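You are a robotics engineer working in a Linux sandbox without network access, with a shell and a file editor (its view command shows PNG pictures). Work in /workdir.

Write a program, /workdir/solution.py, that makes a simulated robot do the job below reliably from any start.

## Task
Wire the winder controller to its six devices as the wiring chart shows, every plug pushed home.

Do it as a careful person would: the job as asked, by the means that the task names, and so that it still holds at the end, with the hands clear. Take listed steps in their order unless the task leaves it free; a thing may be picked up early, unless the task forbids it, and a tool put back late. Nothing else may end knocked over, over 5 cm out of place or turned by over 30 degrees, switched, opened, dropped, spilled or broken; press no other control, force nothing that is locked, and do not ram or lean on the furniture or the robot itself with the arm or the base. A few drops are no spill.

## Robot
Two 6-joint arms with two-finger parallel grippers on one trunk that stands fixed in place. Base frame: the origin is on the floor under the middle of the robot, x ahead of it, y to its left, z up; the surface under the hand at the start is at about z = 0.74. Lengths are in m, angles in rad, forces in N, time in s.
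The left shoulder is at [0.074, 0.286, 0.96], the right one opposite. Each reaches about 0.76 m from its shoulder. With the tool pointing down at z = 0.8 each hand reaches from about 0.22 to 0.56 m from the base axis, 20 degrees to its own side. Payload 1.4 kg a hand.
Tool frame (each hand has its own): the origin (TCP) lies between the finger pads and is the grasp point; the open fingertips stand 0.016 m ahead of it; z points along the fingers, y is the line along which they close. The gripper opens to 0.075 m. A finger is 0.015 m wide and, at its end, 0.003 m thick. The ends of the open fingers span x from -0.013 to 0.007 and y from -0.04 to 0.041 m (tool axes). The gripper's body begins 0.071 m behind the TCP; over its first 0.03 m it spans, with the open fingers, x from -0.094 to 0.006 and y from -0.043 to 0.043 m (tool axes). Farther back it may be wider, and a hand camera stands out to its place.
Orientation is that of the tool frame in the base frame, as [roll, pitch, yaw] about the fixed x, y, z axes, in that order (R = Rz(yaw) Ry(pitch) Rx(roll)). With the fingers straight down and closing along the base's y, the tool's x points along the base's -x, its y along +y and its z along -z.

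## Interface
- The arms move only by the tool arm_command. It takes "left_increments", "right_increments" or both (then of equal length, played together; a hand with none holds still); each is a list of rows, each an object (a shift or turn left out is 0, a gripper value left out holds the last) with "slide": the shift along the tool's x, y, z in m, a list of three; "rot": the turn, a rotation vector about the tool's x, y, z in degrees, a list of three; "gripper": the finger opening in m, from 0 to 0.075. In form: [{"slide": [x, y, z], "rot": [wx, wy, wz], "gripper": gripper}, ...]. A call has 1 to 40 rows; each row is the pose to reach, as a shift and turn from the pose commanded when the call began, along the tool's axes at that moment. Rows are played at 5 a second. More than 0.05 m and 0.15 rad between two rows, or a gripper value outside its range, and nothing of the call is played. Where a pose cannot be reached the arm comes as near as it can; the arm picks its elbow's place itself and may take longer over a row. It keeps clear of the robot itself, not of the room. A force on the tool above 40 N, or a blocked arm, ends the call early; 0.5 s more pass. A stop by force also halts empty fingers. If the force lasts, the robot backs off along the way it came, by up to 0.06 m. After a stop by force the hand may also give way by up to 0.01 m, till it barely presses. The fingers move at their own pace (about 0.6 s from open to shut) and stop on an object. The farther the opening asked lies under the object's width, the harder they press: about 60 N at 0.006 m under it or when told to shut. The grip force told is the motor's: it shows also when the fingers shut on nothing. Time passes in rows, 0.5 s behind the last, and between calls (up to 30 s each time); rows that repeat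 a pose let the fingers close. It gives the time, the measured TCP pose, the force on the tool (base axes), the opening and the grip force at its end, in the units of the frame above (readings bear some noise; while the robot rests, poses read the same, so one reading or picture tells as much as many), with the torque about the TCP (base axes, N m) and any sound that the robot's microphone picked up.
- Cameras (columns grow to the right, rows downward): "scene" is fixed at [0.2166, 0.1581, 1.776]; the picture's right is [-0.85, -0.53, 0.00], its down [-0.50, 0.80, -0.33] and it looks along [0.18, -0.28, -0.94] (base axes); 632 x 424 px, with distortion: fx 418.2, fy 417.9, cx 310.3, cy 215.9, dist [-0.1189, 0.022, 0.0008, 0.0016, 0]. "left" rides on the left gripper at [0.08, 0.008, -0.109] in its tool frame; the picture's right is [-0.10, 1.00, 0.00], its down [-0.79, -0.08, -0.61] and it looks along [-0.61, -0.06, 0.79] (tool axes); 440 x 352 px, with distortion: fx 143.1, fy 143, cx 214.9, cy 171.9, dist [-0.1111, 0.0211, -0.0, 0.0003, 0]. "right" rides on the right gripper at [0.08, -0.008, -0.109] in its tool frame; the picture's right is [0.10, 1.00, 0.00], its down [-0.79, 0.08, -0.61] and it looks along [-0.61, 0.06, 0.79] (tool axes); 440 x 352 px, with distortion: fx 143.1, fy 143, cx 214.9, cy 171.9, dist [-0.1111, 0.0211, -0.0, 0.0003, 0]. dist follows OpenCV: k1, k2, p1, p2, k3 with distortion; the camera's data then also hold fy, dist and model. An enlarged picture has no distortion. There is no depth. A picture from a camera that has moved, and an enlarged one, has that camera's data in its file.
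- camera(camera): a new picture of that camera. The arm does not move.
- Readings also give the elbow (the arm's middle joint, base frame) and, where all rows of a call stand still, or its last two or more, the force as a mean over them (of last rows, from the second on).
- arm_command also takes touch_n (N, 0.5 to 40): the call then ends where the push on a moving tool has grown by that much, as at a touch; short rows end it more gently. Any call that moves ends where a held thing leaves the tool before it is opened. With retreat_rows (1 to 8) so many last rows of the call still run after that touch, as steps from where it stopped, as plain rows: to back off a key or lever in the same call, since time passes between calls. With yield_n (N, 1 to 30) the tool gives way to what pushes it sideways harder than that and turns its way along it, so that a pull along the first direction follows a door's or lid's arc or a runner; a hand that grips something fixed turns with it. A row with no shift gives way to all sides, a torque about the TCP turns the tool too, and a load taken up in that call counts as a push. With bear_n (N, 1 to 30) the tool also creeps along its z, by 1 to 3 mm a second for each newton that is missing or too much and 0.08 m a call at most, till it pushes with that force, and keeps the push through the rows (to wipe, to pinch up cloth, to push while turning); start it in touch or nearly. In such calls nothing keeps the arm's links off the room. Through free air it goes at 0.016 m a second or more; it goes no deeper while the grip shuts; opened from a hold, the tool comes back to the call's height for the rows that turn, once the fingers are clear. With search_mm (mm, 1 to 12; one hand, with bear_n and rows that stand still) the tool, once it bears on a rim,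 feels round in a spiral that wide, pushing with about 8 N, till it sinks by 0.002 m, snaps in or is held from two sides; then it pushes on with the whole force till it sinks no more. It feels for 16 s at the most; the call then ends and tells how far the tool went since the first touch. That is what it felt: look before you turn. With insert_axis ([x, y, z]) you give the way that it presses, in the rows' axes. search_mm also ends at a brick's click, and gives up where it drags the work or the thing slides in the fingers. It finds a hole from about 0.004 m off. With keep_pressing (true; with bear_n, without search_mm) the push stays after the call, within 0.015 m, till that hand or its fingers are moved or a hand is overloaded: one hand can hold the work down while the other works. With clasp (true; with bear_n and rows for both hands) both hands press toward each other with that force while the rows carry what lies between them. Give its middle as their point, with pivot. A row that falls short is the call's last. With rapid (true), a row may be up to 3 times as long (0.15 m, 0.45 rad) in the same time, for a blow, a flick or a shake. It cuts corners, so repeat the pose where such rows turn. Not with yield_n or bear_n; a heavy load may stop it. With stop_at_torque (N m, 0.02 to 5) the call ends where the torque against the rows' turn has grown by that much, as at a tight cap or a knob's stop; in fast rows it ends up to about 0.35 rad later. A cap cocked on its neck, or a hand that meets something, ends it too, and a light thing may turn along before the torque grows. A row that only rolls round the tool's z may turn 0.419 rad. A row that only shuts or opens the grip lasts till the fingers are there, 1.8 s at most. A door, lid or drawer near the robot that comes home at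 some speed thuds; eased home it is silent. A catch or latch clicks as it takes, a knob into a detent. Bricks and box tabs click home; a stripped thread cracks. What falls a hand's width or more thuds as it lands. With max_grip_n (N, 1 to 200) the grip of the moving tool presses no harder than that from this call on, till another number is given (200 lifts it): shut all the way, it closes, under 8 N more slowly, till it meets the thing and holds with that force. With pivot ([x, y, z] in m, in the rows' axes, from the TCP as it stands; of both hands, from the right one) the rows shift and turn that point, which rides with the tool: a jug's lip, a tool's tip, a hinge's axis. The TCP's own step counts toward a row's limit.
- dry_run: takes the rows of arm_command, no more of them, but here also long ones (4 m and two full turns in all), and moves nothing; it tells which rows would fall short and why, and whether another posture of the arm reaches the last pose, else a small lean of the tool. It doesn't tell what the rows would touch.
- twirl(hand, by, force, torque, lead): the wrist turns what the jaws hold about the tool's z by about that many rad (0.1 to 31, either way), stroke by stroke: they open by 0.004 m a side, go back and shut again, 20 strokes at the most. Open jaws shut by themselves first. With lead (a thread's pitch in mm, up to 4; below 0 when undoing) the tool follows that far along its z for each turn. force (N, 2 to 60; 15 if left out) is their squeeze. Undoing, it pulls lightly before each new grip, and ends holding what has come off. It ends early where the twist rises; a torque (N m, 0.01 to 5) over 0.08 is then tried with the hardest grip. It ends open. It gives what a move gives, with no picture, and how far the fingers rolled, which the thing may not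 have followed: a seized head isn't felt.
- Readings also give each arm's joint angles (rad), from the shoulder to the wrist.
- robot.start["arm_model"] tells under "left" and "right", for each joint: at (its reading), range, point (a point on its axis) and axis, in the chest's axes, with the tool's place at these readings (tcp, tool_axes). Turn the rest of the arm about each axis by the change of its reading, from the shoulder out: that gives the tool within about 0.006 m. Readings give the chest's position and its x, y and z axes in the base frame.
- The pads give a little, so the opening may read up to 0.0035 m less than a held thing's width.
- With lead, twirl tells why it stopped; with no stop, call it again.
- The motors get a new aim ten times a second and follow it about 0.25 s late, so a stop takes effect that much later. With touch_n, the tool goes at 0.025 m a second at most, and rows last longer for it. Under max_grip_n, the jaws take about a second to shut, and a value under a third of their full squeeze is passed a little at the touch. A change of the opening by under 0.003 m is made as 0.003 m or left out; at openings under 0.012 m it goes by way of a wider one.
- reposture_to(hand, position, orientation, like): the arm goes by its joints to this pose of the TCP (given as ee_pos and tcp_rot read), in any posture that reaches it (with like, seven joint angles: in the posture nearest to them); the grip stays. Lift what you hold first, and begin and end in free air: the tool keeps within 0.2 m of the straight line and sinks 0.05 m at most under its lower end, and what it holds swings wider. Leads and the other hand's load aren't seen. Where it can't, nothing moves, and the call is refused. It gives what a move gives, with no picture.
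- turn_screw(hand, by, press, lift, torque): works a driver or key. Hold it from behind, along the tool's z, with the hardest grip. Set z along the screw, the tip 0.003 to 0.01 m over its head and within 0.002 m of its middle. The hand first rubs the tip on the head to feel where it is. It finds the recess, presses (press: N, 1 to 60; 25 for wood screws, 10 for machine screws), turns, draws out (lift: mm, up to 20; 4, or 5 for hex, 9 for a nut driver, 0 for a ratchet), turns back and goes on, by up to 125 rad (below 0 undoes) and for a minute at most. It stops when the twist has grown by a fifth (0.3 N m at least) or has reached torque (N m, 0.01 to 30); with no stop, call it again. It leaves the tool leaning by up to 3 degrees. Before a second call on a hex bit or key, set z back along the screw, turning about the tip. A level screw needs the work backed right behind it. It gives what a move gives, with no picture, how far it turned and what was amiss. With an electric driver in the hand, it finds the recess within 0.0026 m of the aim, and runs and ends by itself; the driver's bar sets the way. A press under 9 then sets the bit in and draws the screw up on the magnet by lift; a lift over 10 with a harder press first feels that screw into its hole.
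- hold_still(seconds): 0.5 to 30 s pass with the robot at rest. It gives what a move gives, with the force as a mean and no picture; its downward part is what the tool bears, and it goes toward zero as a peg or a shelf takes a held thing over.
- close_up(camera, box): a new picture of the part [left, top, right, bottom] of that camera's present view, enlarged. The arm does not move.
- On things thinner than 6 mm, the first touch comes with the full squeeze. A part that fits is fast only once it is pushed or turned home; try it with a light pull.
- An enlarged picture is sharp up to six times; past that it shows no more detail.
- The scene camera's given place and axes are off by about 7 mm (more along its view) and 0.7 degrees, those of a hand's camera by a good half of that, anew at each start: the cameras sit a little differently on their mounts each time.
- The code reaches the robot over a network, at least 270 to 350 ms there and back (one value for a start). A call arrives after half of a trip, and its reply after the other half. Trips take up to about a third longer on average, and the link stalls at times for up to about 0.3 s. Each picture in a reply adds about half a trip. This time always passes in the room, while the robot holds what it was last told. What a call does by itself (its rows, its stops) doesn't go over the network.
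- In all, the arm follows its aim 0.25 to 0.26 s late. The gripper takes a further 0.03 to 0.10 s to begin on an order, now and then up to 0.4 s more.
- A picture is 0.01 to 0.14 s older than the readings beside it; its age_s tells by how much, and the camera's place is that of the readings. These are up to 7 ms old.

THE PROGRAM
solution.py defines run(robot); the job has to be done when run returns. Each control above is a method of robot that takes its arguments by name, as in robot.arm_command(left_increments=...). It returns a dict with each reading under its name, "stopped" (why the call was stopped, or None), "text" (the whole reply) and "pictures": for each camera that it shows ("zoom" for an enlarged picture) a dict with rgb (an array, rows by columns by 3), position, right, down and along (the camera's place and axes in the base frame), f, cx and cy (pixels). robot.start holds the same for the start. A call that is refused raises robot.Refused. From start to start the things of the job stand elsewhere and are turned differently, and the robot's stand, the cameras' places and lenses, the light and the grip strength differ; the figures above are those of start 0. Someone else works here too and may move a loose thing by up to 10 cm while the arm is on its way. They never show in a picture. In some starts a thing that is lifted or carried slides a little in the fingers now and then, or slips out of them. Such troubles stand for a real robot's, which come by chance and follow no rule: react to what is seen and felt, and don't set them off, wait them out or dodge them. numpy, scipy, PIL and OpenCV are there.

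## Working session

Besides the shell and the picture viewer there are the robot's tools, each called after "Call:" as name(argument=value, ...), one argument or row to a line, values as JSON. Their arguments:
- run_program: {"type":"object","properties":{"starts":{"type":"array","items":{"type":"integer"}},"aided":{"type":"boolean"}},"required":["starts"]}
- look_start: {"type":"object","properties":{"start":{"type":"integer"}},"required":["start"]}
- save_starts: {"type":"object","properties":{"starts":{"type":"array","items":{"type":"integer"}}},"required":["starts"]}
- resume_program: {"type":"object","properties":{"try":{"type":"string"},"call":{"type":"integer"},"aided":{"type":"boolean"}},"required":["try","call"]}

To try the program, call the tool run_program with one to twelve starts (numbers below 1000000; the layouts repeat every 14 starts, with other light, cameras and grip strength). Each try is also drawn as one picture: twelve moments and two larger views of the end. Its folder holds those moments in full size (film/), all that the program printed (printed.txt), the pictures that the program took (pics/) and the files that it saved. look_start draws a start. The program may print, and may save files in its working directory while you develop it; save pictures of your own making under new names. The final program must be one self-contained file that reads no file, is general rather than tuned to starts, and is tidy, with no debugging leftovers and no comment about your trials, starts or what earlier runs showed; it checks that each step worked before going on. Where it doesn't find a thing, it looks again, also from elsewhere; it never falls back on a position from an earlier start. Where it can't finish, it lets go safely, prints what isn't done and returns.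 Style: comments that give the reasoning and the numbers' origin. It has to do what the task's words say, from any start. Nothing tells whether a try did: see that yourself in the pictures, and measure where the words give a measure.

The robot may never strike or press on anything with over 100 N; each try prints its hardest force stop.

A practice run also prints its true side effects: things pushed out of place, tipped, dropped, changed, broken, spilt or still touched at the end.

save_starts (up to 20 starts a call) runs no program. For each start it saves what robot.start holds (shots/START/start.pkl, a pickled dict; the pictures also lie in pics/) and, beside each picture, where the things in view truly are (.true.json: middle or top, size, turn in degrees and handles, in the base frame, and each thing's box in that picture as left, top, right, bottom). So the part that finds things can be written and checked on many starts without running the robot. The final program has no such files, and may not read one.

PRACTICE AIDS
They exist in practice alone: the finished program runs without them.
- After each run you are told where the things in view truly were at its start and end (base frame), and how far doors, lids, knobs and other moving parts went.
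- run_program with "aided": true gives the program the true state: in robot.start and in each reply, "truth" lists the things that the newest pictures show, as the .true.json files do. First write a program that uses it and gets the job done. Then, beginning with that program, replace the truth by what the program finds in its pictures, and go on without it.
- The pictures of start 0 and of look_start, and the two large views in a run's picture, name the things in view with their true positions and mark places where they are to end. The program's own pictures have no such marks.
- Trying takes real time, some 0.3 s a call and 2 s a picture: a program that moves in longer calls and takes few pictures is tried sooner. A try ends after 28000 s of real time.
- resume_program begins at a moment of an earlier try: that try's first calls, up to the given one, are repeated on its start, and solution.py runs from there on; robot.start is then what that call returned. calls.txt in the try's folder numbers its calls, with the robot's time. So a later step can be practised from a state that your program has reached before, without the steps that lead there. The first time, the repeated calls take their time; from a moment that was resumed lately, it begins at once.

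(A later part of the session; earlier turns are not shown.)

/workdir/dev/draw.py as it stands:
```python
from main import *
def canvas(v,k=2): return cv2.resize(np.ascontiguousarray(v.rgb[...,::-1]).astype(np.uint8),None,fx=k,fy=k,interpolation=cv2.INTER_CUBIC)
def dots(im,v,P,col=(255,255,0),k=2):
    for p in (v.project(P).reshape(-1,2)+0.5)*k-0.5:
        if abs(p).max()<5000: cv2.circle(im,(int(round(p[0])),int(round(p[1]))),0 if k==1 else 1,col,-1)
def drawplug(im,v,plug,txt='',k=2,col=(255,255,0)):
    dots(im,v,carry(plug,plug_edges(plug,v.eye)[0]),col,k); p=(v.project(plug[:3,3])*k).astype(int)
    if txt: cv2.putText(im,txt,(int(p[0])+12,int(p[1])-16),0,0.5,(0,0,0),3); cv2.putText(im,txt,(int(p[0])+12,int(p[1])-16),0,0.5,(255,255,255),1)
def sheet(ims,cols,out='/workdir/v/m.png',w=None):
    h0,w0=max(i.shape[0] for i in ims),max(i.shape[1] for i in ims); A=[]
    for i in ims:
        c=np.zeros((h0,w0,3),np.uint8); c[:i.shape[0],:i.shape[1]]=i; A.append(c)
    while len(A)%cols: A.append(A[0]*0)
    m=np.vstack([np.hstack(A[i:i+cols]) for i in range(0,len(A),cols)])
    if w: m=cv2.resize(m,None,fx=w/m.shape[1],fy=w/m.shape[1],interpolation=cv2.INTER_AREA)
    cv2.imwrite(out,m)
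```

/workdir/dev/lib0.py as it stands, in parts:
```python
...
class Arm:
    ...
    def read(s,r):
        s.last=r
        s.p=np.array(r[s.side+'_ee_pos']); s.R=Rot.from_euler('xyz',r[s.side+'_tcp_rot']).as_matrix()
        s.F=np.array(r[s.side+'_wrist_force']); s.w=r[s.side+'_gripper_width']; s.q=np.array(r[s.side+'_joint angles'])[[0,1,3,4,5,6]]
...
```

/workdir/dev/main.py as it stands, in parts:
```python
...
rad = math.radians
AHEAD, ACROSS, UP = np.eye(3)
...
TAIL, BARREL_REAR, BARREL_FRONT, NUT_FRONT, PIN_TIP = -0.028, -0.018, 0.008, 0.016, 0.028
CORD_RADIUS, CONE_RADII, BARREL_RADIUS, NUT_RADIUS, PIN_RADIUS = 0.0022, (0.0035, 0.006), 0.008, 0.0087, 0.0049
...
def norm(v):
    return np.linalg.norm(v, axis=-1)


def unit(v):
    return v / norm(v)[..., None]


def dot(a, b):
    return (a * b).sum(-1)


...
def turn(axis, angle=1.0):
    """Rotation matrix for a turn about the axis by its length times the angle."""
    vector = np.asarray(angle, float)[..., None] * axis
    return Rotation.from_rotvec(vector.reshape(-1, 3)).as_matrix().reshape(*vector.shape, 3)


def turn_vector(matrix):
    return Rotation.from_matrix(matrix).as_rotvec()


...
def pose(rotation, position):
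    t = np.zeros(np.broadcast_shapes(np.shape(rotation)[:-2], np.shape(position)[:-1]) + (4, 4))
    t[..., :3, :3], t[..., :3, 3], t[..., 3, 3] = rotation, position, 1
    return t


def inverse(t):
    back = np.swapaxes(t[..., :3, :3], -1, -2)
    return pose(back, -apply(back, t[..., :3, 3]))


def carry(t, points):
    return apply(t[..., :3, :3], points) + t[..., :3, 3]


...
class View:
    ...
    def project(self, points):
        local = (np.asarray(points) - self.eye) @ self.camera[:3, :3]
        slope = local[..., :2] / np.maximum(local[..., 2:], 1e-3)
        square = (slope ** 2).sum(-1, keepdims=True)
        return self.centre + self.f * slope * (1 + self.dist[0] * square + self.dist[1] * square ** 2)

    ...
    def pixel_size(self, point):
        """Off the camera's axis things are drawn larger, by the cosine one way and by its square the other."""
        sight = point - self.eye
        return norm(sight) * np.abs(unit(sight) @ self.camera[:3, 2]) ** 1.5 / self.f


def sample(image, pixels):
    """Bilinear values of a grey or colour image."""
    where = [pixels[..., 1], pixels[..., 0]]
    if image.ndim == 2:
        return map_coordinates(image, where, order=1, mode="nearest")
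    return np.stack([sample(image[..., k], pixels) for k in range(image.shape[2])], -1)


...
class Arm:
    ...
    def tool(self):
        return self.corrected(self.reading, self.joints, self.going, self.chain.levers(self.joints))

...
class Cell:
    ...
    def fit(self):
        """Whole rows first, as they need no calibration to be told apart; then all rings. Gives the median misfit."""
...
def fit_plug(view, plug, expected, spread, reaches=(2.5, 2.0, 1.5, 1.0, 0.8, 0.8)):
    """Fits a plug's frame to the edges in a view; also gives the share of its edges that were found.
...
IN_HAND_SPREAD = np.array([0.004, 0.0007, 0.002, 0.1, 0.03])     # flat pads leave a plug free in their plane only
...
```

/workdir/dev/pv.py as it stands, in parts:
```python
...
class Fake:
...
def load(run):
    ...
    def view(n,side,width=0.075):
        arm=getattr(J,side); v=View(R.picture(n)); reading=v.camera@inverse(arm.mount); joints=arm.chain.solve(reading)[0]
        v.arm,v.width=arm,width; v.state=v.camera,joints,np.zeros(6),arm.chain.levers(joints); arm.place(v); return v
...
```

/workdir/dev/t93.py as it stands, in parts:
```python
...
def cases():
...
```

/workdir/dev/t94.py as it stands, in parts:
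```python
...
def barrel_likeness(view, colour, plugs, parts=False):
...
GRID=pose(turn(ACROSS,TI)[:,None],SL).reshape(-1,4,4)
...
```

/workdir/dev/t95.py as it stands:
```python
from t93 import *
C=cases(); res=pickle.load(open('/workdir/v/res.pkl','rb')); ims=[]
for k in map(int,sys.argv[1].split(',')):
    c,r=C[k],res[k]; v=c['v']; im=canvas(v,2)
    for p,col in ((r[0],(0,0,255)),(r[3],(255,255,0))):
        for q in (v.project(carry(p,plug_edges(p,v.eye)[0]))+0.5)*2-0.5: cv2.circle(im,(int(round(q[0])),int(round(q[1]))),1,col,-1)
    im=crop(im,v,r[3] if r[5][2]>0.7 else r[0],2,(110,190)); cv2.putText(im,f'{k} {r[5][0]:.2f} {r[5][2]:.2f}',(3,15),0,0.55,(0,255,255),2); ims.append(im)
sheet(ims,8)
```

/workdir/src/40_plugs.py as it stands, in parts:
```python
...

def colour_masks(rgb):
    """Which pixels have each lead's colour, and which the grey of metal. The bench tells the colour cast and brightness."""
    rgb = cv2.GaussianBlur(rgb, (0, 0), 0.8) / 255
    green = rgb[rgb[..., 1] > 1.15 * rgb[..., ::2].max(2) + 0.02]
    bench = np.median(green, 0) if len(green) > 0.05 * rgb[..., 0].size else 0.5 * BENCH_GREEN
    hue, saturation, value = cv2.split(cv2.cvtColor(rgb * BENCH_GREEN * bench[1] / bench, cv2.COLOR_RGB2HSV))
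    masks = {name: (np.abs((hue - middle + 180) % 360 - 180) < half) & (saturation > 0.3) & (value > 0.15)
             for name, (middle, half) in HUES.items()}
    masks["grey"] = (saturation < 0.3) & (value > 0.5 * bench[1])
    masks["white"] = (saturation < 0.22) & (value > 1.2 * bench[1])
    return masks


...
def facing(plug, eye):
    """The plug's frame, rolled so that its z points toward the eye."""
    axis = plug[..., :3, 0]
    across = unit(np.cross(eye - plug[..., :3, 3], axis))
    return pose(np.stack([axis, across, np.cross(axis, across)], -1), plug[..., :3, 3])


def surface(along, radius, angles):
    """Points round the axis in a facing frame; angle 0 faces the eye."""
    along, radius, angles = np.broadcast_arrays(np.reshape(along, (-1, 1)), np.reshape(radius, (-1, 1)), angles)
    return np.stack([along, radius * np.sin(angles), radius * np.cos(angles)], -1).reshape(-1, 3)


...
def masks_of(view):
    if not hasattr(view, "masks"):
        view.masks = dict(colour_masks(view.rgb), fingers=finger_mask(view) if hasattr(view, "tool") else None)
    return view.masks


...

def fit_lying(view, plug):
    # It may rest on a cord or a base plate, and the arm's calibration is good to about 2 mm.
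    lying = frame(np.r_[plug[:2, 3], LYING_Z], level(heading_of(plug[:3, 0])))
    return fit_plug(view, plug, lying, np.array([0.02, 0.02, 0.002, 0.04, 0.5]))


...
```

View /workdir/v/m.png

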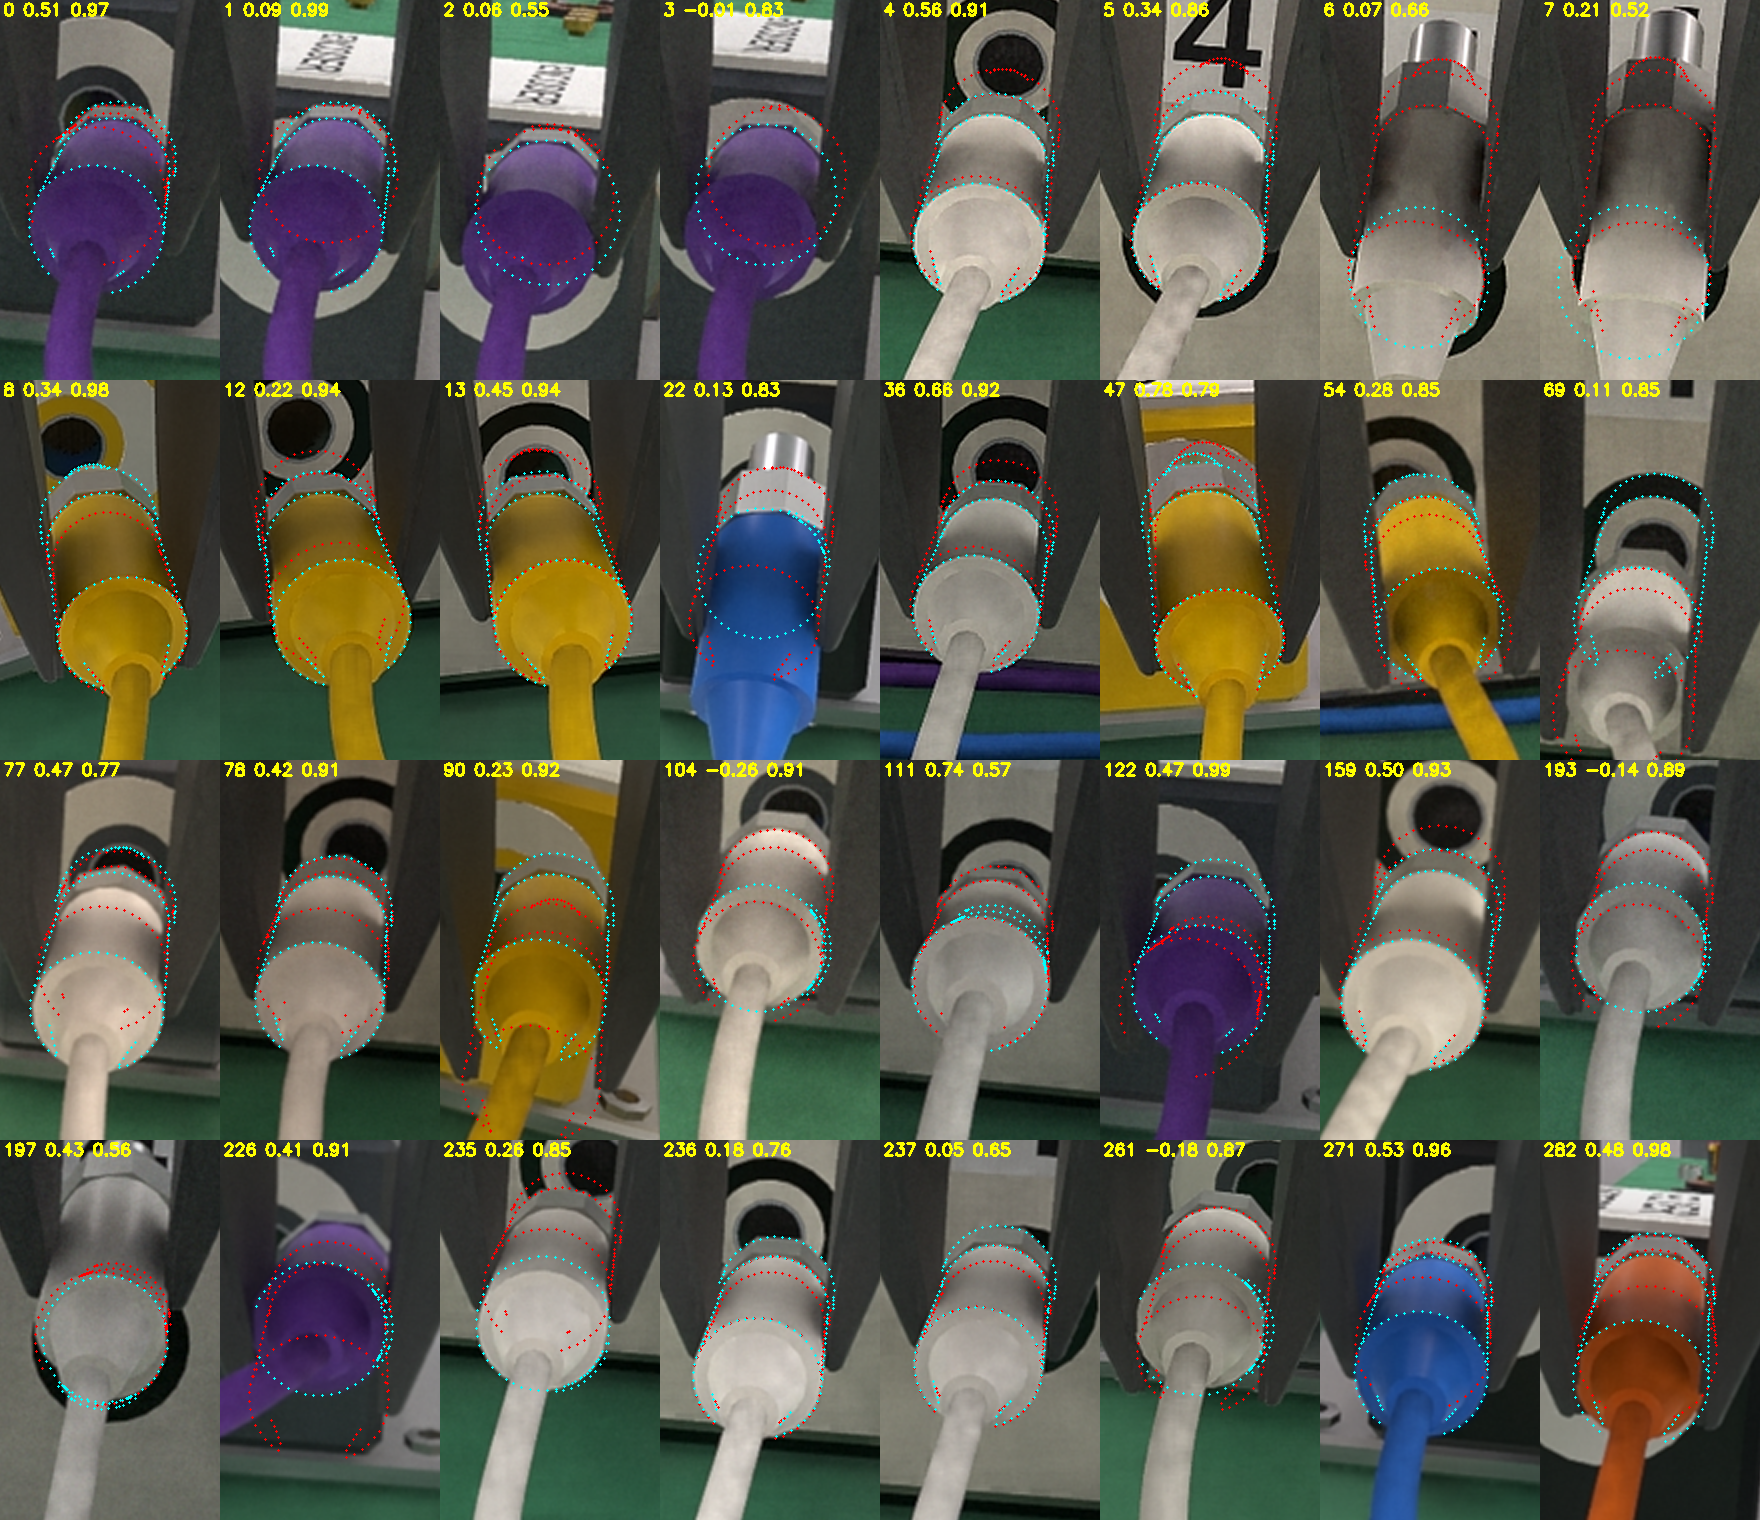

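```bash
cd /workdir; cat > dev/t96.py <<'E'
from t94 import *
def cands(view,colour,held,K=4):
    expected=view.tool@held
    def merit(plugs):
        moved=inverse(expected)@plugs
        surprise=((moved[...,:3,3]/IN_HAND_SPREAD[:3])**2).sum(-1)+(moved[...,2,0]/IN_HAND_SPREAD[3])**2
        return barrel_likeness(view,colour,plugs)-0.05*np.log1p(surprise)
    starts=expected@GRID
    rims=view.project(carry(starts[:,None],np.outer([BARREL_REAR,BARREL_FRONT],AHEAD)))*view.pixel_size(expected[:3,3])
    keep=np.abs(dot(starts[:,:3,0],unit(starts[:,:3,3]-view.eye)))<math.cos(rad(10))
    starts,rims=starts[keep],rims[keep]; merits=merit(starts)
    fits=[fit_plug(view,expected,expected,IN_HAND_SPREAD)]
    for _ in range(K):
        best=merits.argmax()
        fits.append(fit_plug(view,starts[best],starts[best],IN_HAND_SPREAD,(1.0,0.8,0.8)))
        merits[norm(rims-rims[best]).max(1)<0.002]=-1
    return [(p,s,float(barrel_likeness(view,colour,p)),float(merit(p))) for p,s in fits]
if __name__=='__main__':
    C=cases(); t=time.time()
    res=[cands(c['v'],c['colour'],c['held']) for c in C]
    print((time.time()-t)/len(C)); pickle.dump(res,open('/workdir/v/res2.pkl','wb'))
E
cat > dev/t97.py <<'E'
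from t94 import *
C=cases(); R=pickle.load(open('/workdir/v/res2.pkl','rb')); res=[]
for k,(c,fits) in enumerate(zip(C,R)):
    v=c['v']; order=sorted(range(len(fits)),key=lambda j:-(fits[j][1]+fits[j][3])); b=fits[order[0]]
    def px(a,b): return norm(v.project(carry(a,PIN_TIP*AHEAD))-v.project(carry(b,PIN_TIP*AHEAD)))*v.pixel_size(a[:3,3])*1000
    rival=next((fits[j] for j in order if px(fits[j][0],b[0])>2),None)
    margin=b[1]+b[3]-rival[1]-rival[3] if rival else 9
    log=c['plug'] if c['plug'] is not None else fits[0][0]
    ll=float(barrel_likeness(v,c['colour'],log))
    res.append((log,0,b[0],b[0],b[1],[ll,b[2],b[2]]))
    if b[2]<0.8 or b[1]<0.7 or margin<0.15 or (px(log,b[0])>2 and c['snap']):
        print(k,c['tag'],c['colour'],c['snap'] or '-','best',order[0],f'share {b[1]:.2f} like {b[2]:.2f} margin {margin:.2f} | logged like {ll:.2f} off {px(log,b[0]):.1f}')
pickle.dump(res,open('/workdir/v/res.pkl','wb'))
off=np.array([[px(r[0],r[3]) for v in [c['v']] for px in [lambda a,b:norm(v.project(carry(a,PIN_TIP*AHEAD))-v.project(carry(b,PIN_TIP*AHEAD)))*v.pixel_size(a[:3,3])*1000]][0] for c,r in zip(C,res)])
snap=np.array([bool(c['snap']) for c in C])
print('agree: snap',snap[20:][off[20:]<2].mean(),(off[20:]<2).sum(),' disagree: snap',snap[20:][off[20:]>=2].mean(),(off[20:]>=2).sum())
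E
cd dev; python t96.py; python t97.py
```

```text
0.33603134751319885
3 141/216 purple - best 1 share 0.64 like 0.79 margin 0.42 | logged like -0.01 off 2.2
6 140/132 white - best 2 share 0.68 like 0.35 margin 0.11 | logged like 0.07 off 6.5
7 140/138 white - best 1 share 0.64 like 0.30 margin 0.03 | logged like 0.21 off 2.2
18 142/272 purple - best 0 share 0.69 like 0.96 margin 0.16 | logged like 0.96 off 0.0
20 15/0 white snap best 0 share 0.92 like 0.77 margin 0.23 | logged like 0.77 off 0.0
22 15/2 blue - best 4 share 0.70 like 0.72 margin 0.18 | logged like 0.67 off 2.5
47 18/13 yellow - best 1 share 0.87 like 0.79 margin 0.24 | logged like 0.78 off 2.2
69 101/16 white snap best 1 share 0.72 like 0.85 margin 0.04 | logged like 0.56 off 11.3
102 98/8 white - best 0 share 0.88 like 0.75 margin 0.44 | logged like 0.75 off 0.0
103 98/9 white snap best 1 share 0.93 like 0.77 margin 0.15 | logged like 0.77 off 0.0
109 100/3 white snap best 0 share 0.93 like 0.76 margin 0.63 | logged like 0.76 off 0.0
111 100/5 white - best 0 share 0.95 like 0.74 margin 0.16 | logged like 0.74 off 0.0
112 100/6 white snap best 0 share 0.98 like 0.81 margin 0.14 | logged like 0.81 off 0.0
139 100/33 orange snap best 2 share 0.79 like 0.94 margin 0.50 | logged like 0.49 off 3.3
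141 108/0 white snap best 1 share 0.89 like 0.79 margin 0.31 | logged like 0.79 off 0.0
158 112/2 white snap best 1 share 0.90 like 0.75 margin 0.30 | logged like 0.75 off 0.0
165 112/9 white snap best 1 share 0.96 like 0.88 margin 0.30 | logged like 0.77 off 3.1
168 112/12 orange snap best 1 share 0.84 like 0.99 margin 0.64 | logged like 0.30 off 3.3
195 119/17 white - best 1 share 0.96 like 0.73 margin 0.05 | logged like 0.64 off 16.5
196 119/18 white - best 1 share 0.91 like 0.69 margin 0.09 | logged like 0.56 off 17.0
197 119/19 white - best 0 share 0.75 like 0.43 margin 0.17 | logged like 0.43 off 0.0
224 104/18 yellow snap best 1 share 0.90 like 0.99 margin 0.68 | logged like 0.29 off 3.6
236 106/5 white - best 1 share 0.99 like 0.76 margin 0.64 | logged like 0.18 off 3.6
237 106/6 white - best 1 share 0.96 like 0.65 margin 0.57 | logged like 0.05 off 3.7
238 106/7 white snap best 0 share 0.92 like 0.66 margin 0.17 | logged like 0.66 off 0.0
241 106/10 purple snap best 1 share 0.82 like 0.98 margin 0.60 | logged like 0.28 off 2.9
244 106/13 orange snap best 1 share 0.80 like 0.98 margin 0.50 | logged like 0.29 off 3.1
259 121/9 white - best 0 share 0.93 like 0.76 margin 0.60 | logged like 0.76 off 0.0
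278 109/7 white snap best 0 share 0.94 like 0.79 margin 0.30 | logged like 0.79 off 0.0
290 110/2 white snap best 0 share 0.84 like 0.74 margin 0.34 | logged like 0.74 off 0.0
300 110/12 yellow snap best 1 share 0.76 like 0.95 margin 0.42 | logged like 0.50 off 2.8
agree: snap 0.731404958677686 242  disagree: snap 0.19047619047619047 42
```

```bash
cd /workdir/dev; python t95.py 2,3,6,7,22,47,69,77,104,111,195,196,197,226,235,238; python - <<'E'
from t94 import *
C=cases(); R=pickle.load(open('/workdir/v/res2.pkl','rb'))
for k in (69,195,196,111,103):
    c=C[k]; print(k,c['inhand'])
    for p,s,l,m in R[k]:
        d=inverse(c['v'].tool@c['held'])@p
        print('   ',np.round(d[:3,3]*1000,1),round(math.degrees(turn_vector(d[:3,:3])[1]),1),f'share {s:.2f} like {l:.2f} merit {m:.2f}',np.round(barrel_likeness(c['v'],c['colour'],p,True),2))
E
```

```text
69   in hand [9.7 0.7 0.1] [-0.  -0.9  1.9] 0.95 0.0146
    [-1.3 -0.1  0.4] 0.8 share 0.68 like 0.11 merit 0.11 [-0.01  0.1   0.37]
    [16.6 -0.1  8.4] -8.5 share 0.72 like 0.85 merit 0.67 [1.   0.93 0.48]
    [ 9.5  0.4 -0.8] -15.2 share 0.77 like 0.61 merit 0.48 [0.91 0.17 0.46]
    [1.  0.4 2.3] -1.5 share 0.73 like 0.43 merit 0.37 [ 0.92 -0.2   0.07]
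    [4.5 0.  5.7] 8.9 share 0.77 like 0.70 merit 0.58 [0.87 0.95 0.14]
195   in hand [ 3.7  0.1 -0.4] [-0.   2.2 -0. ] 0.87 0.0146
    [ 3.7  0.2 -0.1] 1.2 share 0.87 like 0.64 merit 0.60 [0.64 0.78 0.48]
    [-1.8 -0.1  7.1] -21.9 share 0.96 like 0.73 merit 0.56 [0.87 0.58 0.58]
    [ 3.7 -0.   8.1] -18.7 share 0.67 like 0.53 merit 0.37 [0.84 0.19 0.27]
    [14.7  0.1  7.8] -28.2 share 0.67 like 0.54 merit 0.34 [ 0.87 -0.04  0.46]
    [9.7 0.1 7.3] -36.8 share 0.48 like 0.49 merit 0.28 [0.85 0.12 0.12]
196   in hand [-3.1  0.3 -0.3] [-0.1 -2.3  1.5] 0.76 0.0146
    [-0.9 -0.4 -0.4] -1.6 share 0.67 like 0.68 merit 0.66 [0.79 0.86 0.29]
    [-5.2 -0.2  7.8] -27.1 share 0.91 like 0.69 merit 0.51 [0.78 0.64 0.57]
    [ 2.6 -0.2  8. ] -37.1 share 0.60 like 0.66 merit 0.46 [0.83 0.08 0.9 ]
    [ 0.6 -0.5 -1.1] 9.8 share 0.55 like 0.45 merit 0.37 [0.56 0.02 0.66]
    [-7.6 -0.3  8. ] -22.4 share 0.54 like 0.53 merit 0.35 [0.74 0.31 0.35]
111   in hand [-7.8 -0.3  2.4] [-0.   6.5  0.8] 0.95 0.0145
    [-7.8 -0.3  2.4] 6.5 share 0.95 like 0.74 merit 0.64 [0.75 0.88 0.58]
    [ 0.7 -0.8  4.7] -7.1 share 0.75 like 0.79 merit 0.68 [1.   0.88 0.29]
    [ 3.   0.3 -0.6] 5.9 share 0.80 like 0.66 merit 0.60 [0.74 0.87 0.28]
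    [ 9.1 -0.8  3.7] 1.9 share 0.59 like 0.71 merit 0.59 [1.   0.73 0.11]
    [ 4.  -0.   0.7] 1.2 share 0.70 like 0.49 merit 0.45 [0.38 0.87 0.34]
103   in hand [ 0.8  0.1 -0.3] [-0.  -0.3  0.2] 0.92 0.0144
    [ 0.8  0.1 -0.3] -0.3 share 0.92 like 0.77 merit 0.77 [0.91 0.29 0.97]
    [ 0.8  0.1 -0.3] -0.3 share 0.93 like 0.77 merit 0.77 [0.91 0.29 0.97]
    [-2.1 -0.3  2.8] -6.0 share 0.81 like 0.81 merit 0.74 [0.99 0.31 0.96]
    [17.4 -0.5 -0.6] 8.8 share 0.62 like 0.68 merit 0.52 [0.81 0.92 0.16]
    [ 8.1 -0.1 -0.7] -18.2 share 0.56 like 0.69 merit 0.55 [0.99 0.1  0.68]
```

View /workdir/v/m.png

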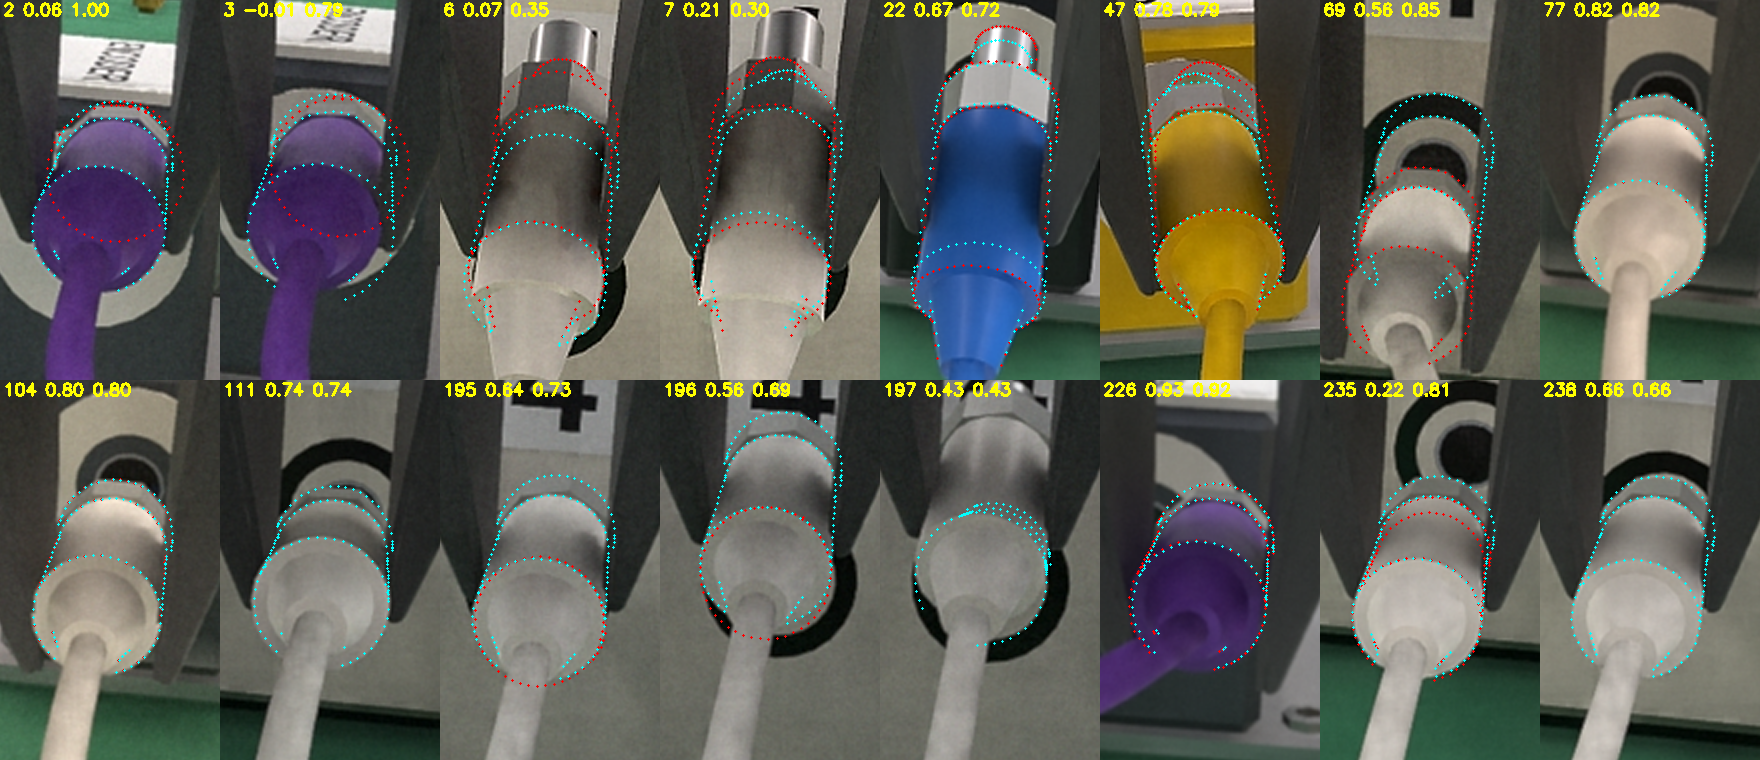

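```bash
cd /workdir; python - <<'E'
p='src/40_plugs.py'; s=open(p).read()
old='''def fit_lying(view, plug):'''
new='''def barrel_likeness(view, colour, plugs):
    """Up to 1 for poses of a plug that is seen from behind: its colour fades across both rims of its barrel.

    It does so toward the nut, from the rear face into the pads' shadow, and toward the background.
    """
    rgb = cv2.GaussianBlur(view.rgb, (0, 0), 0.8)
    vivid = np.log(15 + (rgb.min(2) if colour == "white" else np.ptp(rgb, axis=2) * masks_of(view)[colour]))
    frames, score = facing(plugs, view.eye)[..., None, :, :], 0.0
    for weight, along, angles in ((0.5, BARREL_FRONT, np.r_[-36:37:12]), (0.25, BARREL_REAR, np.r_[-45:46:15]),
                                  (0.25, BARREL_REAR, np.r_[105:151:15, 210:256:15])):
        inner, outer = (sample(vivid, view.project(carry(frames, surface(along, radius, np.radians(angles)))))
                        for radius in BARREL_RADIUS + np.array([-0.0007, 0.0007]))
        score = score + weight * np.tanh((inner - outer) / SAT).mean(-1)
    # Within 10 degrees of end-on, one edge would pass for both rims.
    return score * (dot(plugs[..., :3, 0], unit(plugs[..., :3, 3] - view.eye)) < math.cos(rad(10)))


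def fit_held(view, colour, expected):
    """The frame of a plug in the fingers, and the share of its edges that bear this out.

    From behind, its rims lie under 4 mm apart and are easily taken for each other. So edges are fitted from
    several poses that agree with the colours, and the one that agrees best in both ways is taken.
    """
    def merit(plugs):
        moved = inverse(expected) @ plugs
        spreads = np.concatenate([moved[..., :3, 3], moved[..., 2, :1]], -1) / IN_HAND_SPREAD[:4]
        return barrel_likeness(view, colour, plugs) - 0.05 * np.log1p(dot(spreads, spreads))

    slides = list(itertools.product(np.r_[-16:17:2] / 1000, [0], np.r_[-8:9] / 1000))
    starts = (expected @ pose(turn(ACROSS, np.radians(np.r_[-60:61:2.5]))[:, None], np.array(slides))).reshape(-1, 4, 4)
    rims = view.project(carry(starts[:, None], np.outer([BARREL_REAR, BARREL_FRONT], AHEAD)))
    merits, fits = merit(starts), []
    for _ in range(KK):
        best = merits.argmax()
        fits.append(fit_plug(view, starts[best], expected, IN_HAND_SPREAD, (1.0, 1.0, 0.8, 0.8)))
        merits[norm(rims - rims[best]).max(1) * view.pixel_size(expected[:3, 3]) < 0.002] = -1
    return max(fits, key=lambda fit: merit(fit[0]) + fit[1])


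def fit_lying(view, plug):'''
assert old in s; s=s.replace(old,new)
s=s.replace('''def colour_masks(rgb):''','''SAT, KK = 0.3, 8


def colour_masks(rgb):''')
open(p,'w').write(s)
E
sh dev/build.sh; cat > dev/t98.py <<'E'
from t93 import *
import time
C=cases(); ref=pickle.load(open('/workdir/v/res.pkl','rb'))
main.SAT=float(sys.argv[1]); main.KK=int(sys.argv[2]); D=[]; out=[]; t=time.time()
for k,(c,r) in enumerate(zip(C,ref)):
    if len(sys.argv)>3 and c['colour']!='white': continue
    v=c['v']; plug,share=fit_held(v,c['colour'],v.tool@c['held']); like=float(barrel_likeness(v,c['colour'],plug))
    truth=r[0] if k in (22,69) else r[3]
    off=norm(v.project(carry(plug,PIN_TIP*AHEAD))-v.project(carry(truth,PIN_TIP*AHEAD)))*v.pixel_size(plug[:3,3])*1000
    out.append((truth,0,plug,plug,share,[0,like,like]))
    if off>1.2 or share<0.68: print(k,c['tag'],c['colour'],c['snap'] or '-',f'share {share:.2f} like {like:.2f} off {off:.1f}')
    elif c['snap'] and r[5][0]>0.7: D.append(1000*(carry(inverse(c['plug'])@plug,PIN_TIP*AHEAD)-PIN_TIP*AHEAD))
print(sys.argv[1:],len(D),'tip vs logged: mean',np.mean(D,0),'sd',np.std(D,0),'max',np.abs(D).max(0),(time.time()-t)/len(out))
if len(sys.argv)==3: pickle.dump(out,open('/workdir/v/res3.pkl','wb'))
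E
cd dev; export OMP_NUM_THREADS=1; (python t98.py 0.3 8 w > /tmp/a; python t98.py 0.15 6 w >> /tmp/a) & (python t98.py 0.2 6 w > /tmp/b; python t98.py 0.1 6 w >> /tmp/b); wait; cat /tmp/a /tmp/b
```

```text
7 140/138 white - share 0.76 like 0.28 off 4.9
69 101/16 white snap share 0.65 like 0.84 off 10.7
111 100/5 white - share 0.78 like 0.78 off 9.8
197 119/19 white - share 0.90 like 0.61 off 20.3
['0.3', '8', 'w'] 28 tip vs logged: mean [ 0.0135  0.0357 -0.1431] sd [0.6192 0.1497 0.7541] max [2.1572 0.7623 3.9973] 0.4106780916957532
7 140/138 white - share 0.69 like 0.46 off 7.9
197 119/19 white - share 0.90 like 0.82 off 20.3
['0.15', '6', 'w'] 28 tip vs logged: mean [ 0.0104  0.0269 -0.1422] sd [0.5939 0.1508 0.7536] max [2.1379 0.7623 3.9973] 0.341461937306291
7 140/138 white - share 0.73 like 0.37 off 4.9
69 101/16 white snap share 0.65 like 0.87 off 10.7
197 119/19 white - share 0.90 like 0.74 off 20.3
['0.2', '6', 'w'] 28 tip vs logged: mean [ 0.0111  0.0286 -0.1422] sd [0.5961 0.1505 0.7536] max [2.1572 0.7623 3.9973] 0.39772483858011537
7 140/138 white - share 0.64 like 0.62 off 11.1
69 101/16 white snap share 0.67 like 0.91 off 10.7
197 119/19 white - share 0.90 like 0.91 off 20.3
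['0.1', '6', 'w'] 28 tip vs logged: mean [ 0.0127  0.0276 -0.142 ] sd [0.6033 0.1583 0.7546] max [2.1379 0.8038 4.0012] 0.28692681506528694
```

```bash
cd /workdir/dev; cat > t99.py <<'E'
from t93 import *
C=cases(); ref=pickle.load(open('/workdir/v/res.pkl','rb'))
main.SAT=float(sys.argv[1]); main.KK=10
orig=main.fit_plug; got=[]
def spy(*a,**k):
    r=orig(*a,**k); got.append(r); return r
main.fit_plug=spy; rows=[]
for k,(c,r) in enumerate(zip(C,ref)):
    if k in (6,7,197): continue
    v=c['v']; got.clear(); E=v.tool@c['held']; fit_held(v,c['colour'],E); truth=r[0] if k in (22,69) else r[3]; row=[]
    for plug,share in got:
        off=norm(v.project(carry(plug,PIN_TIP*AHEAD))-v.project(carry(truth,PIN_TIP*AHEAD)))*v.pixel_size(plug[:3,3])*1000
        m=inverse(E)@plug; sp=np.r_[m[:3,3],m[2,0]]/IN_HAND_SPREAD[:4]
        row.append((off,share,float(barrel_likeness(v,c['colour'],plug)),np.log1p(sp@sp)))
    rows.append((k,np.array(row)))
for K in (4,6,8,10):
  for w in (1,1.5,2):
    for lam in (0.03,0.05):
        M=[]
        for k,R in rows:
            R=R[:K]; s=(R[:,2]+w*R[:,1]-lam*R[:,3])/(1+w)*2; ok=R[:,0]<1.7
            M.append((round(s[ok].max(initial=-1)-s[~ok].max(initial=-1),2),k))
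        print(sys.argv[1],K,w,lam,[(float(a),b) for a,b in sorted(M)[:8]])
E
export OMP_NUM_THREADS=1; python t99.py 0.15 > /tmp/a & python t99.py 0.22 > /tmp/b; wait; cat /tmp/a /tmp/b
```

```text
0.15 4 1 0.03 [(-2.14, 22), (-0.85, 69), (0.12, 103), (0.13, 202), (0.15, 68), (0.2, 15), (0.22, 211), (0.22, 263)]
0.15 4 1 0.05 [(-2.09, 22), (-0.84, 69), (0.14, 202), (0.15, 103), (0.16, 68), (0.19, 263), (0.21, 15), (0.23, 211)]
0.15 4 1.5 0.03 [(-2.09, 22), (-0.68, 69), (0.13, 103), (0.15, 202), (0.17, 68), (0.21, 282), (0.22, 263), (0.24, 15)]
0.15 4 1.5 0.05 [(-2.05, 22), (-0.66, 69), (0.15, 103), (0.15, 202), (0.18, 68), (0.19, 263), (0.21, 282), (0.24, 15)]
0.15 4 2 0.03 [(-2.06, 22), (-0.56, 69), (0.14, 103), (0.16, 202), (0.18, 68), (0.18, 282), (0.22, 263), (0.26, 15)]
0.15 4 2 0.05 [(-2.02, 22), (-0.55, 69), (0.16, 103), (0.17, 202), (0.18, 282), (0.19, 68), (0.2, 263), (0.26, 2)]
0.15 6 1 0.03 [(-0.05, 69), (0.08, 22), (0.12, 103), (0.13, 202), (0.15, 68), (0.17, 301), (0.22, 211), (0.22, 263)]
0.15 6 1 0.05 [(0.0, 69), (0.07, 22), (0.14, 202), (0.15, 103), (0.16, 68), (0.18, 301), (0.19, 263), (0.23, 15)]
0.15 6 1.5 0.03 [(0.01, 69), (0.13, 22), (0.13, 103), (0.15, 202), (0.17, 68), (0.18, 301), (0.21, 282), (0.22, 263)]
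0.15 6 1.5 0.05 [(0.05, 69), (0.12, 22), (0.15, 103), (0.15, 202), (0.18, 68), (0.18, 301), (0.19, 263), (0.21, 282)]
0.15 6 2 0.03 [(0.04, 69), (0.14, 103), (0.16, 22), (0.16, 202), (0.18, 68), (0.18, 282), (0.18, 301), (0.22, 263)]
0.15 6 2 0.05 [(0.08, 69), (0.15, 22), (0.16, 103), (0.17, 202), (0.18, 282), (0.18, 301), (0.19, 68), (0.2, 263)]
0.15 8 1 0.03 [(-0.05, 69), (0.08, 22), (0.12, 103), (0.14, 222), (0.15, 68), (0.16, 15), (0.17, 301), (0.18, 202)]
0.15 8 1 0.05 [(0.0, 69), (0.07, 22), (0.15, 103), (0.15, 222), (0.16, 15), (0.16, 68), (0.18, 202), (0.18, 301)]
0.15 8 1.5 0.03 [(0.01, 69), (0.13, 22), (0.13, 103), (0.17, 68), (0.17, 222), (0.18, 15), (0.18, 282), (0.18, 301)]
0.15 8 1.5 0.05 [(0.05, 69), (0.12, 22), (0.15, 103), (0.16, 282), (0.18, 15), (0.18, 68), (0.18, 222), (0.18, 301)]
0.15 8 2 0.03 [(0.04, 69), (0.11, 282), (0.14, 103), (0.16, 22), (0.18, 68), (0.18, 222), (0.18, 301), (0.2, 15)]
0.15 8 2 0.05 [(0.08, 69), (0.09, 282), (0.15, 22), (0.16, 103), (0.18, 301), (0.19, 68), (0.19, 222), (0.2, 15)]
0.15 10 1 0.03 [(0.04, 69), (0.08, 22), (0.12, 103), (0.14, 222), (0.15, 68), (0.16, 15), (0.17, 301), (0.18, 202)]
0.15 10 1 0.05 [(0.07, 22), (0.07, 69), (0.15, 103), (0.15, 222), (0.16, 15), (0.16, 68), (0.18, 100), (0.18, 202)]
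0.15 10 1.5 0.03 [(0.13, 22), (0.13, 103), (0.14, 69), (0.17, 68), (0.17, 222), (0.18, 15), (0.18, 282), (0.18, 301)]
0.15 10 1.5 0.05 [(0.12, 22), (0.15, 103), (0.16, 282), (0.17, 69), (0.18, 15), (0.18, 68), (0.18, 222), (0.18, 301)]
0.15 10 2 0.03 [(0.11, 282), (0.14, 103), (0.16, 22), (0.18, 68), (0.18, 222), (0.18, 301), (0.19, 295), (0.2, 15)]
0.15 10 2 0.05 [(0.09, 282), (0.15, 22), (0.16, 103), (0.18, 301), (0.19, 68), (0.19, 222), (0.2, 15), (0.2, 263)]
0.22 4 1 0.03 [(-2.23, 22), (-0.27, 69), (0.14, 68), (0.14, 103), (0.18, 202), (0.2, 15), (0.2, 111), (0.2, 263)]
0.22 4 1 0.05 [(-2.18, 22), (-0.22, 69), (0.15, 68), (0.17, 103), (0.17, 263), (0.18, 202), (0.2, 15), (0.2, 111)]
0.22 4 1.5 0.03 [(-2.22, 22), (-0.18, 69), (0.15, 282), (0.16, 68), (0.16, 103), (0.2, 202), (0.2, 263), (0.22, 111)]
0.22 4 1.5 0.05 [(-2.17, 22), (-0.14, 69), (0.13, 282), (0.17, 68), (0.18, 263), (0.19, 103), (0.21, 202), (0.22, 301)]
0.22 4 2 0.03 [(-2.21, 22), (-0.12, 69), (0.08, 282), (0.17, 68), (0.18, 103), (0.21, 263), (0.22, 202), (0.22, 299)]
0.22 4 2 0.05 [(-2.17, 22), (-0.08, 69), (0.07, 282), (0.18, 68), (0.19, 103), (0.19, 263), (0.22, 202), (0.22, 299)]
0.22 6 1 0.03 [(-0.27, 69), (0.14, 68), (0.14, 103), (0.14, 222), (0.18, 15), (0.18, 202), (0.2, 22), (0.2, 111)]
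0.22 6 1 0.05 [(-0.22, 69), (0.15, 68), (0.15, 222), (0.17, 103), (0.17, 263), (0.18, 15), (0.18, 202), (0.19, 22)]
0.22 6 1.5 0.03 [(-0.18, 69), (0.15, 282), (0.16, 68), (0.16, 103), (0.17, 222), (0.2, 15), (0.2, 202), (0.2, 263)]
0.22 6 1.5 0.05 [(-0.14, 69), (0.13, 282), (0.17, 68), (0.17, 222), (0.18, 263), (0.19, 103), (0.2, 15), (0.21, 202)]
0.22 6 2 0.03 [(-0.13, 69), (0.08, 282), (0.17, 68), (0.18, 103), (0.18, 222), (0.21, 263), (0.22, 15), (0.22, 202)]
0.22 6 2 0.05 [(-0.12, 69), (0.07, 282), (0.18, 68), (0.19, 103), (0.19, 222), (0.19, 263), (0.22, 15), (0.22, 202)]
0.22 8 1 0.03 [(-0.27, 69), (0.14, 68), (0.14, 103), (0.14, 222), (0.18, 15), (0.2, 111), (0.2, 202), (0.2, 263)]
0.22 8 1 0.05 [(-0.22, 69), (0.15, 68), (0.15, 222), (0.17, 103), (0.17, 263), (0.18, 15), (0.2, 111), (0.21, 22)]
0.22 8 1.5 0.03 [(-0.18, 69), (0.15, 282), (0.16, 68), (0.16, 103), (0.17, 222), (0.2, 15), (0.2, 263), (0.22, 111)]
0.22 8 1.5 0.05 [(-0.14, 69), (0.13, 282), (0.17, 68), (0.17, 222), (0.18, 263), (0.19, 103), (0.2, 15), (0.22, 301)]
0.22 8 2 0.03 [(-0.13, 69), (0.08, 282), (0.17, 68), (0.18, 103), (0.18, 222), (0.19, 295), (0.21, 263), (0.22, 15)]
0.22 8 2 0.05 [(-0.12, 69), (0.07, 282), (0.18, 68), (0.19, 103), (0.19, 222), (0.19, 263), (0.21, 295), (0.22, 15)]
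0.22 10 1 0.03 [(-0.13, 69), (0.14, 68), (0.14, 103), (0.14, 222), (0.18, 15), (0.2, 111), (0.2, 202), (0.2, 263)]
0.22 10 1 0.05 [(-0.08, 69), (0.15, 68), (0.15, 222), (0.17, 103), (0.17, 263), (0.18, 15), (0.2, 111), (0.21, 22)]
0.22 10 1.5 0.03 [(-0.04, 69), (0.15, 282), (0.16, 68), (0.16, 103), (0.17, 222), (0.2, 15), (0.2, 263), (0.22, 111)]
0.22 10 1.5 0.05 [(-0.0, 69), (0.13, 282), (0.17, 68), (0.17, 222), (0.18, 263), (0.19, 103), (0.2, 15), (0.22, 301)]
0.22 10 2 0.03 [(0.0, 69), (0.08, 282), (0.17, 68), (0.18, 103), (0.18, 222), (0.19, 295), (0.21, 263), (0.22, 15)]
0.22 10 2 0.05 [(0.02, 69), (0.07, 282), (0.18, 68), (0.19, 103), (0.19, 222), (0.19, 263), (0.21, 295), (0.22, 15)]
```

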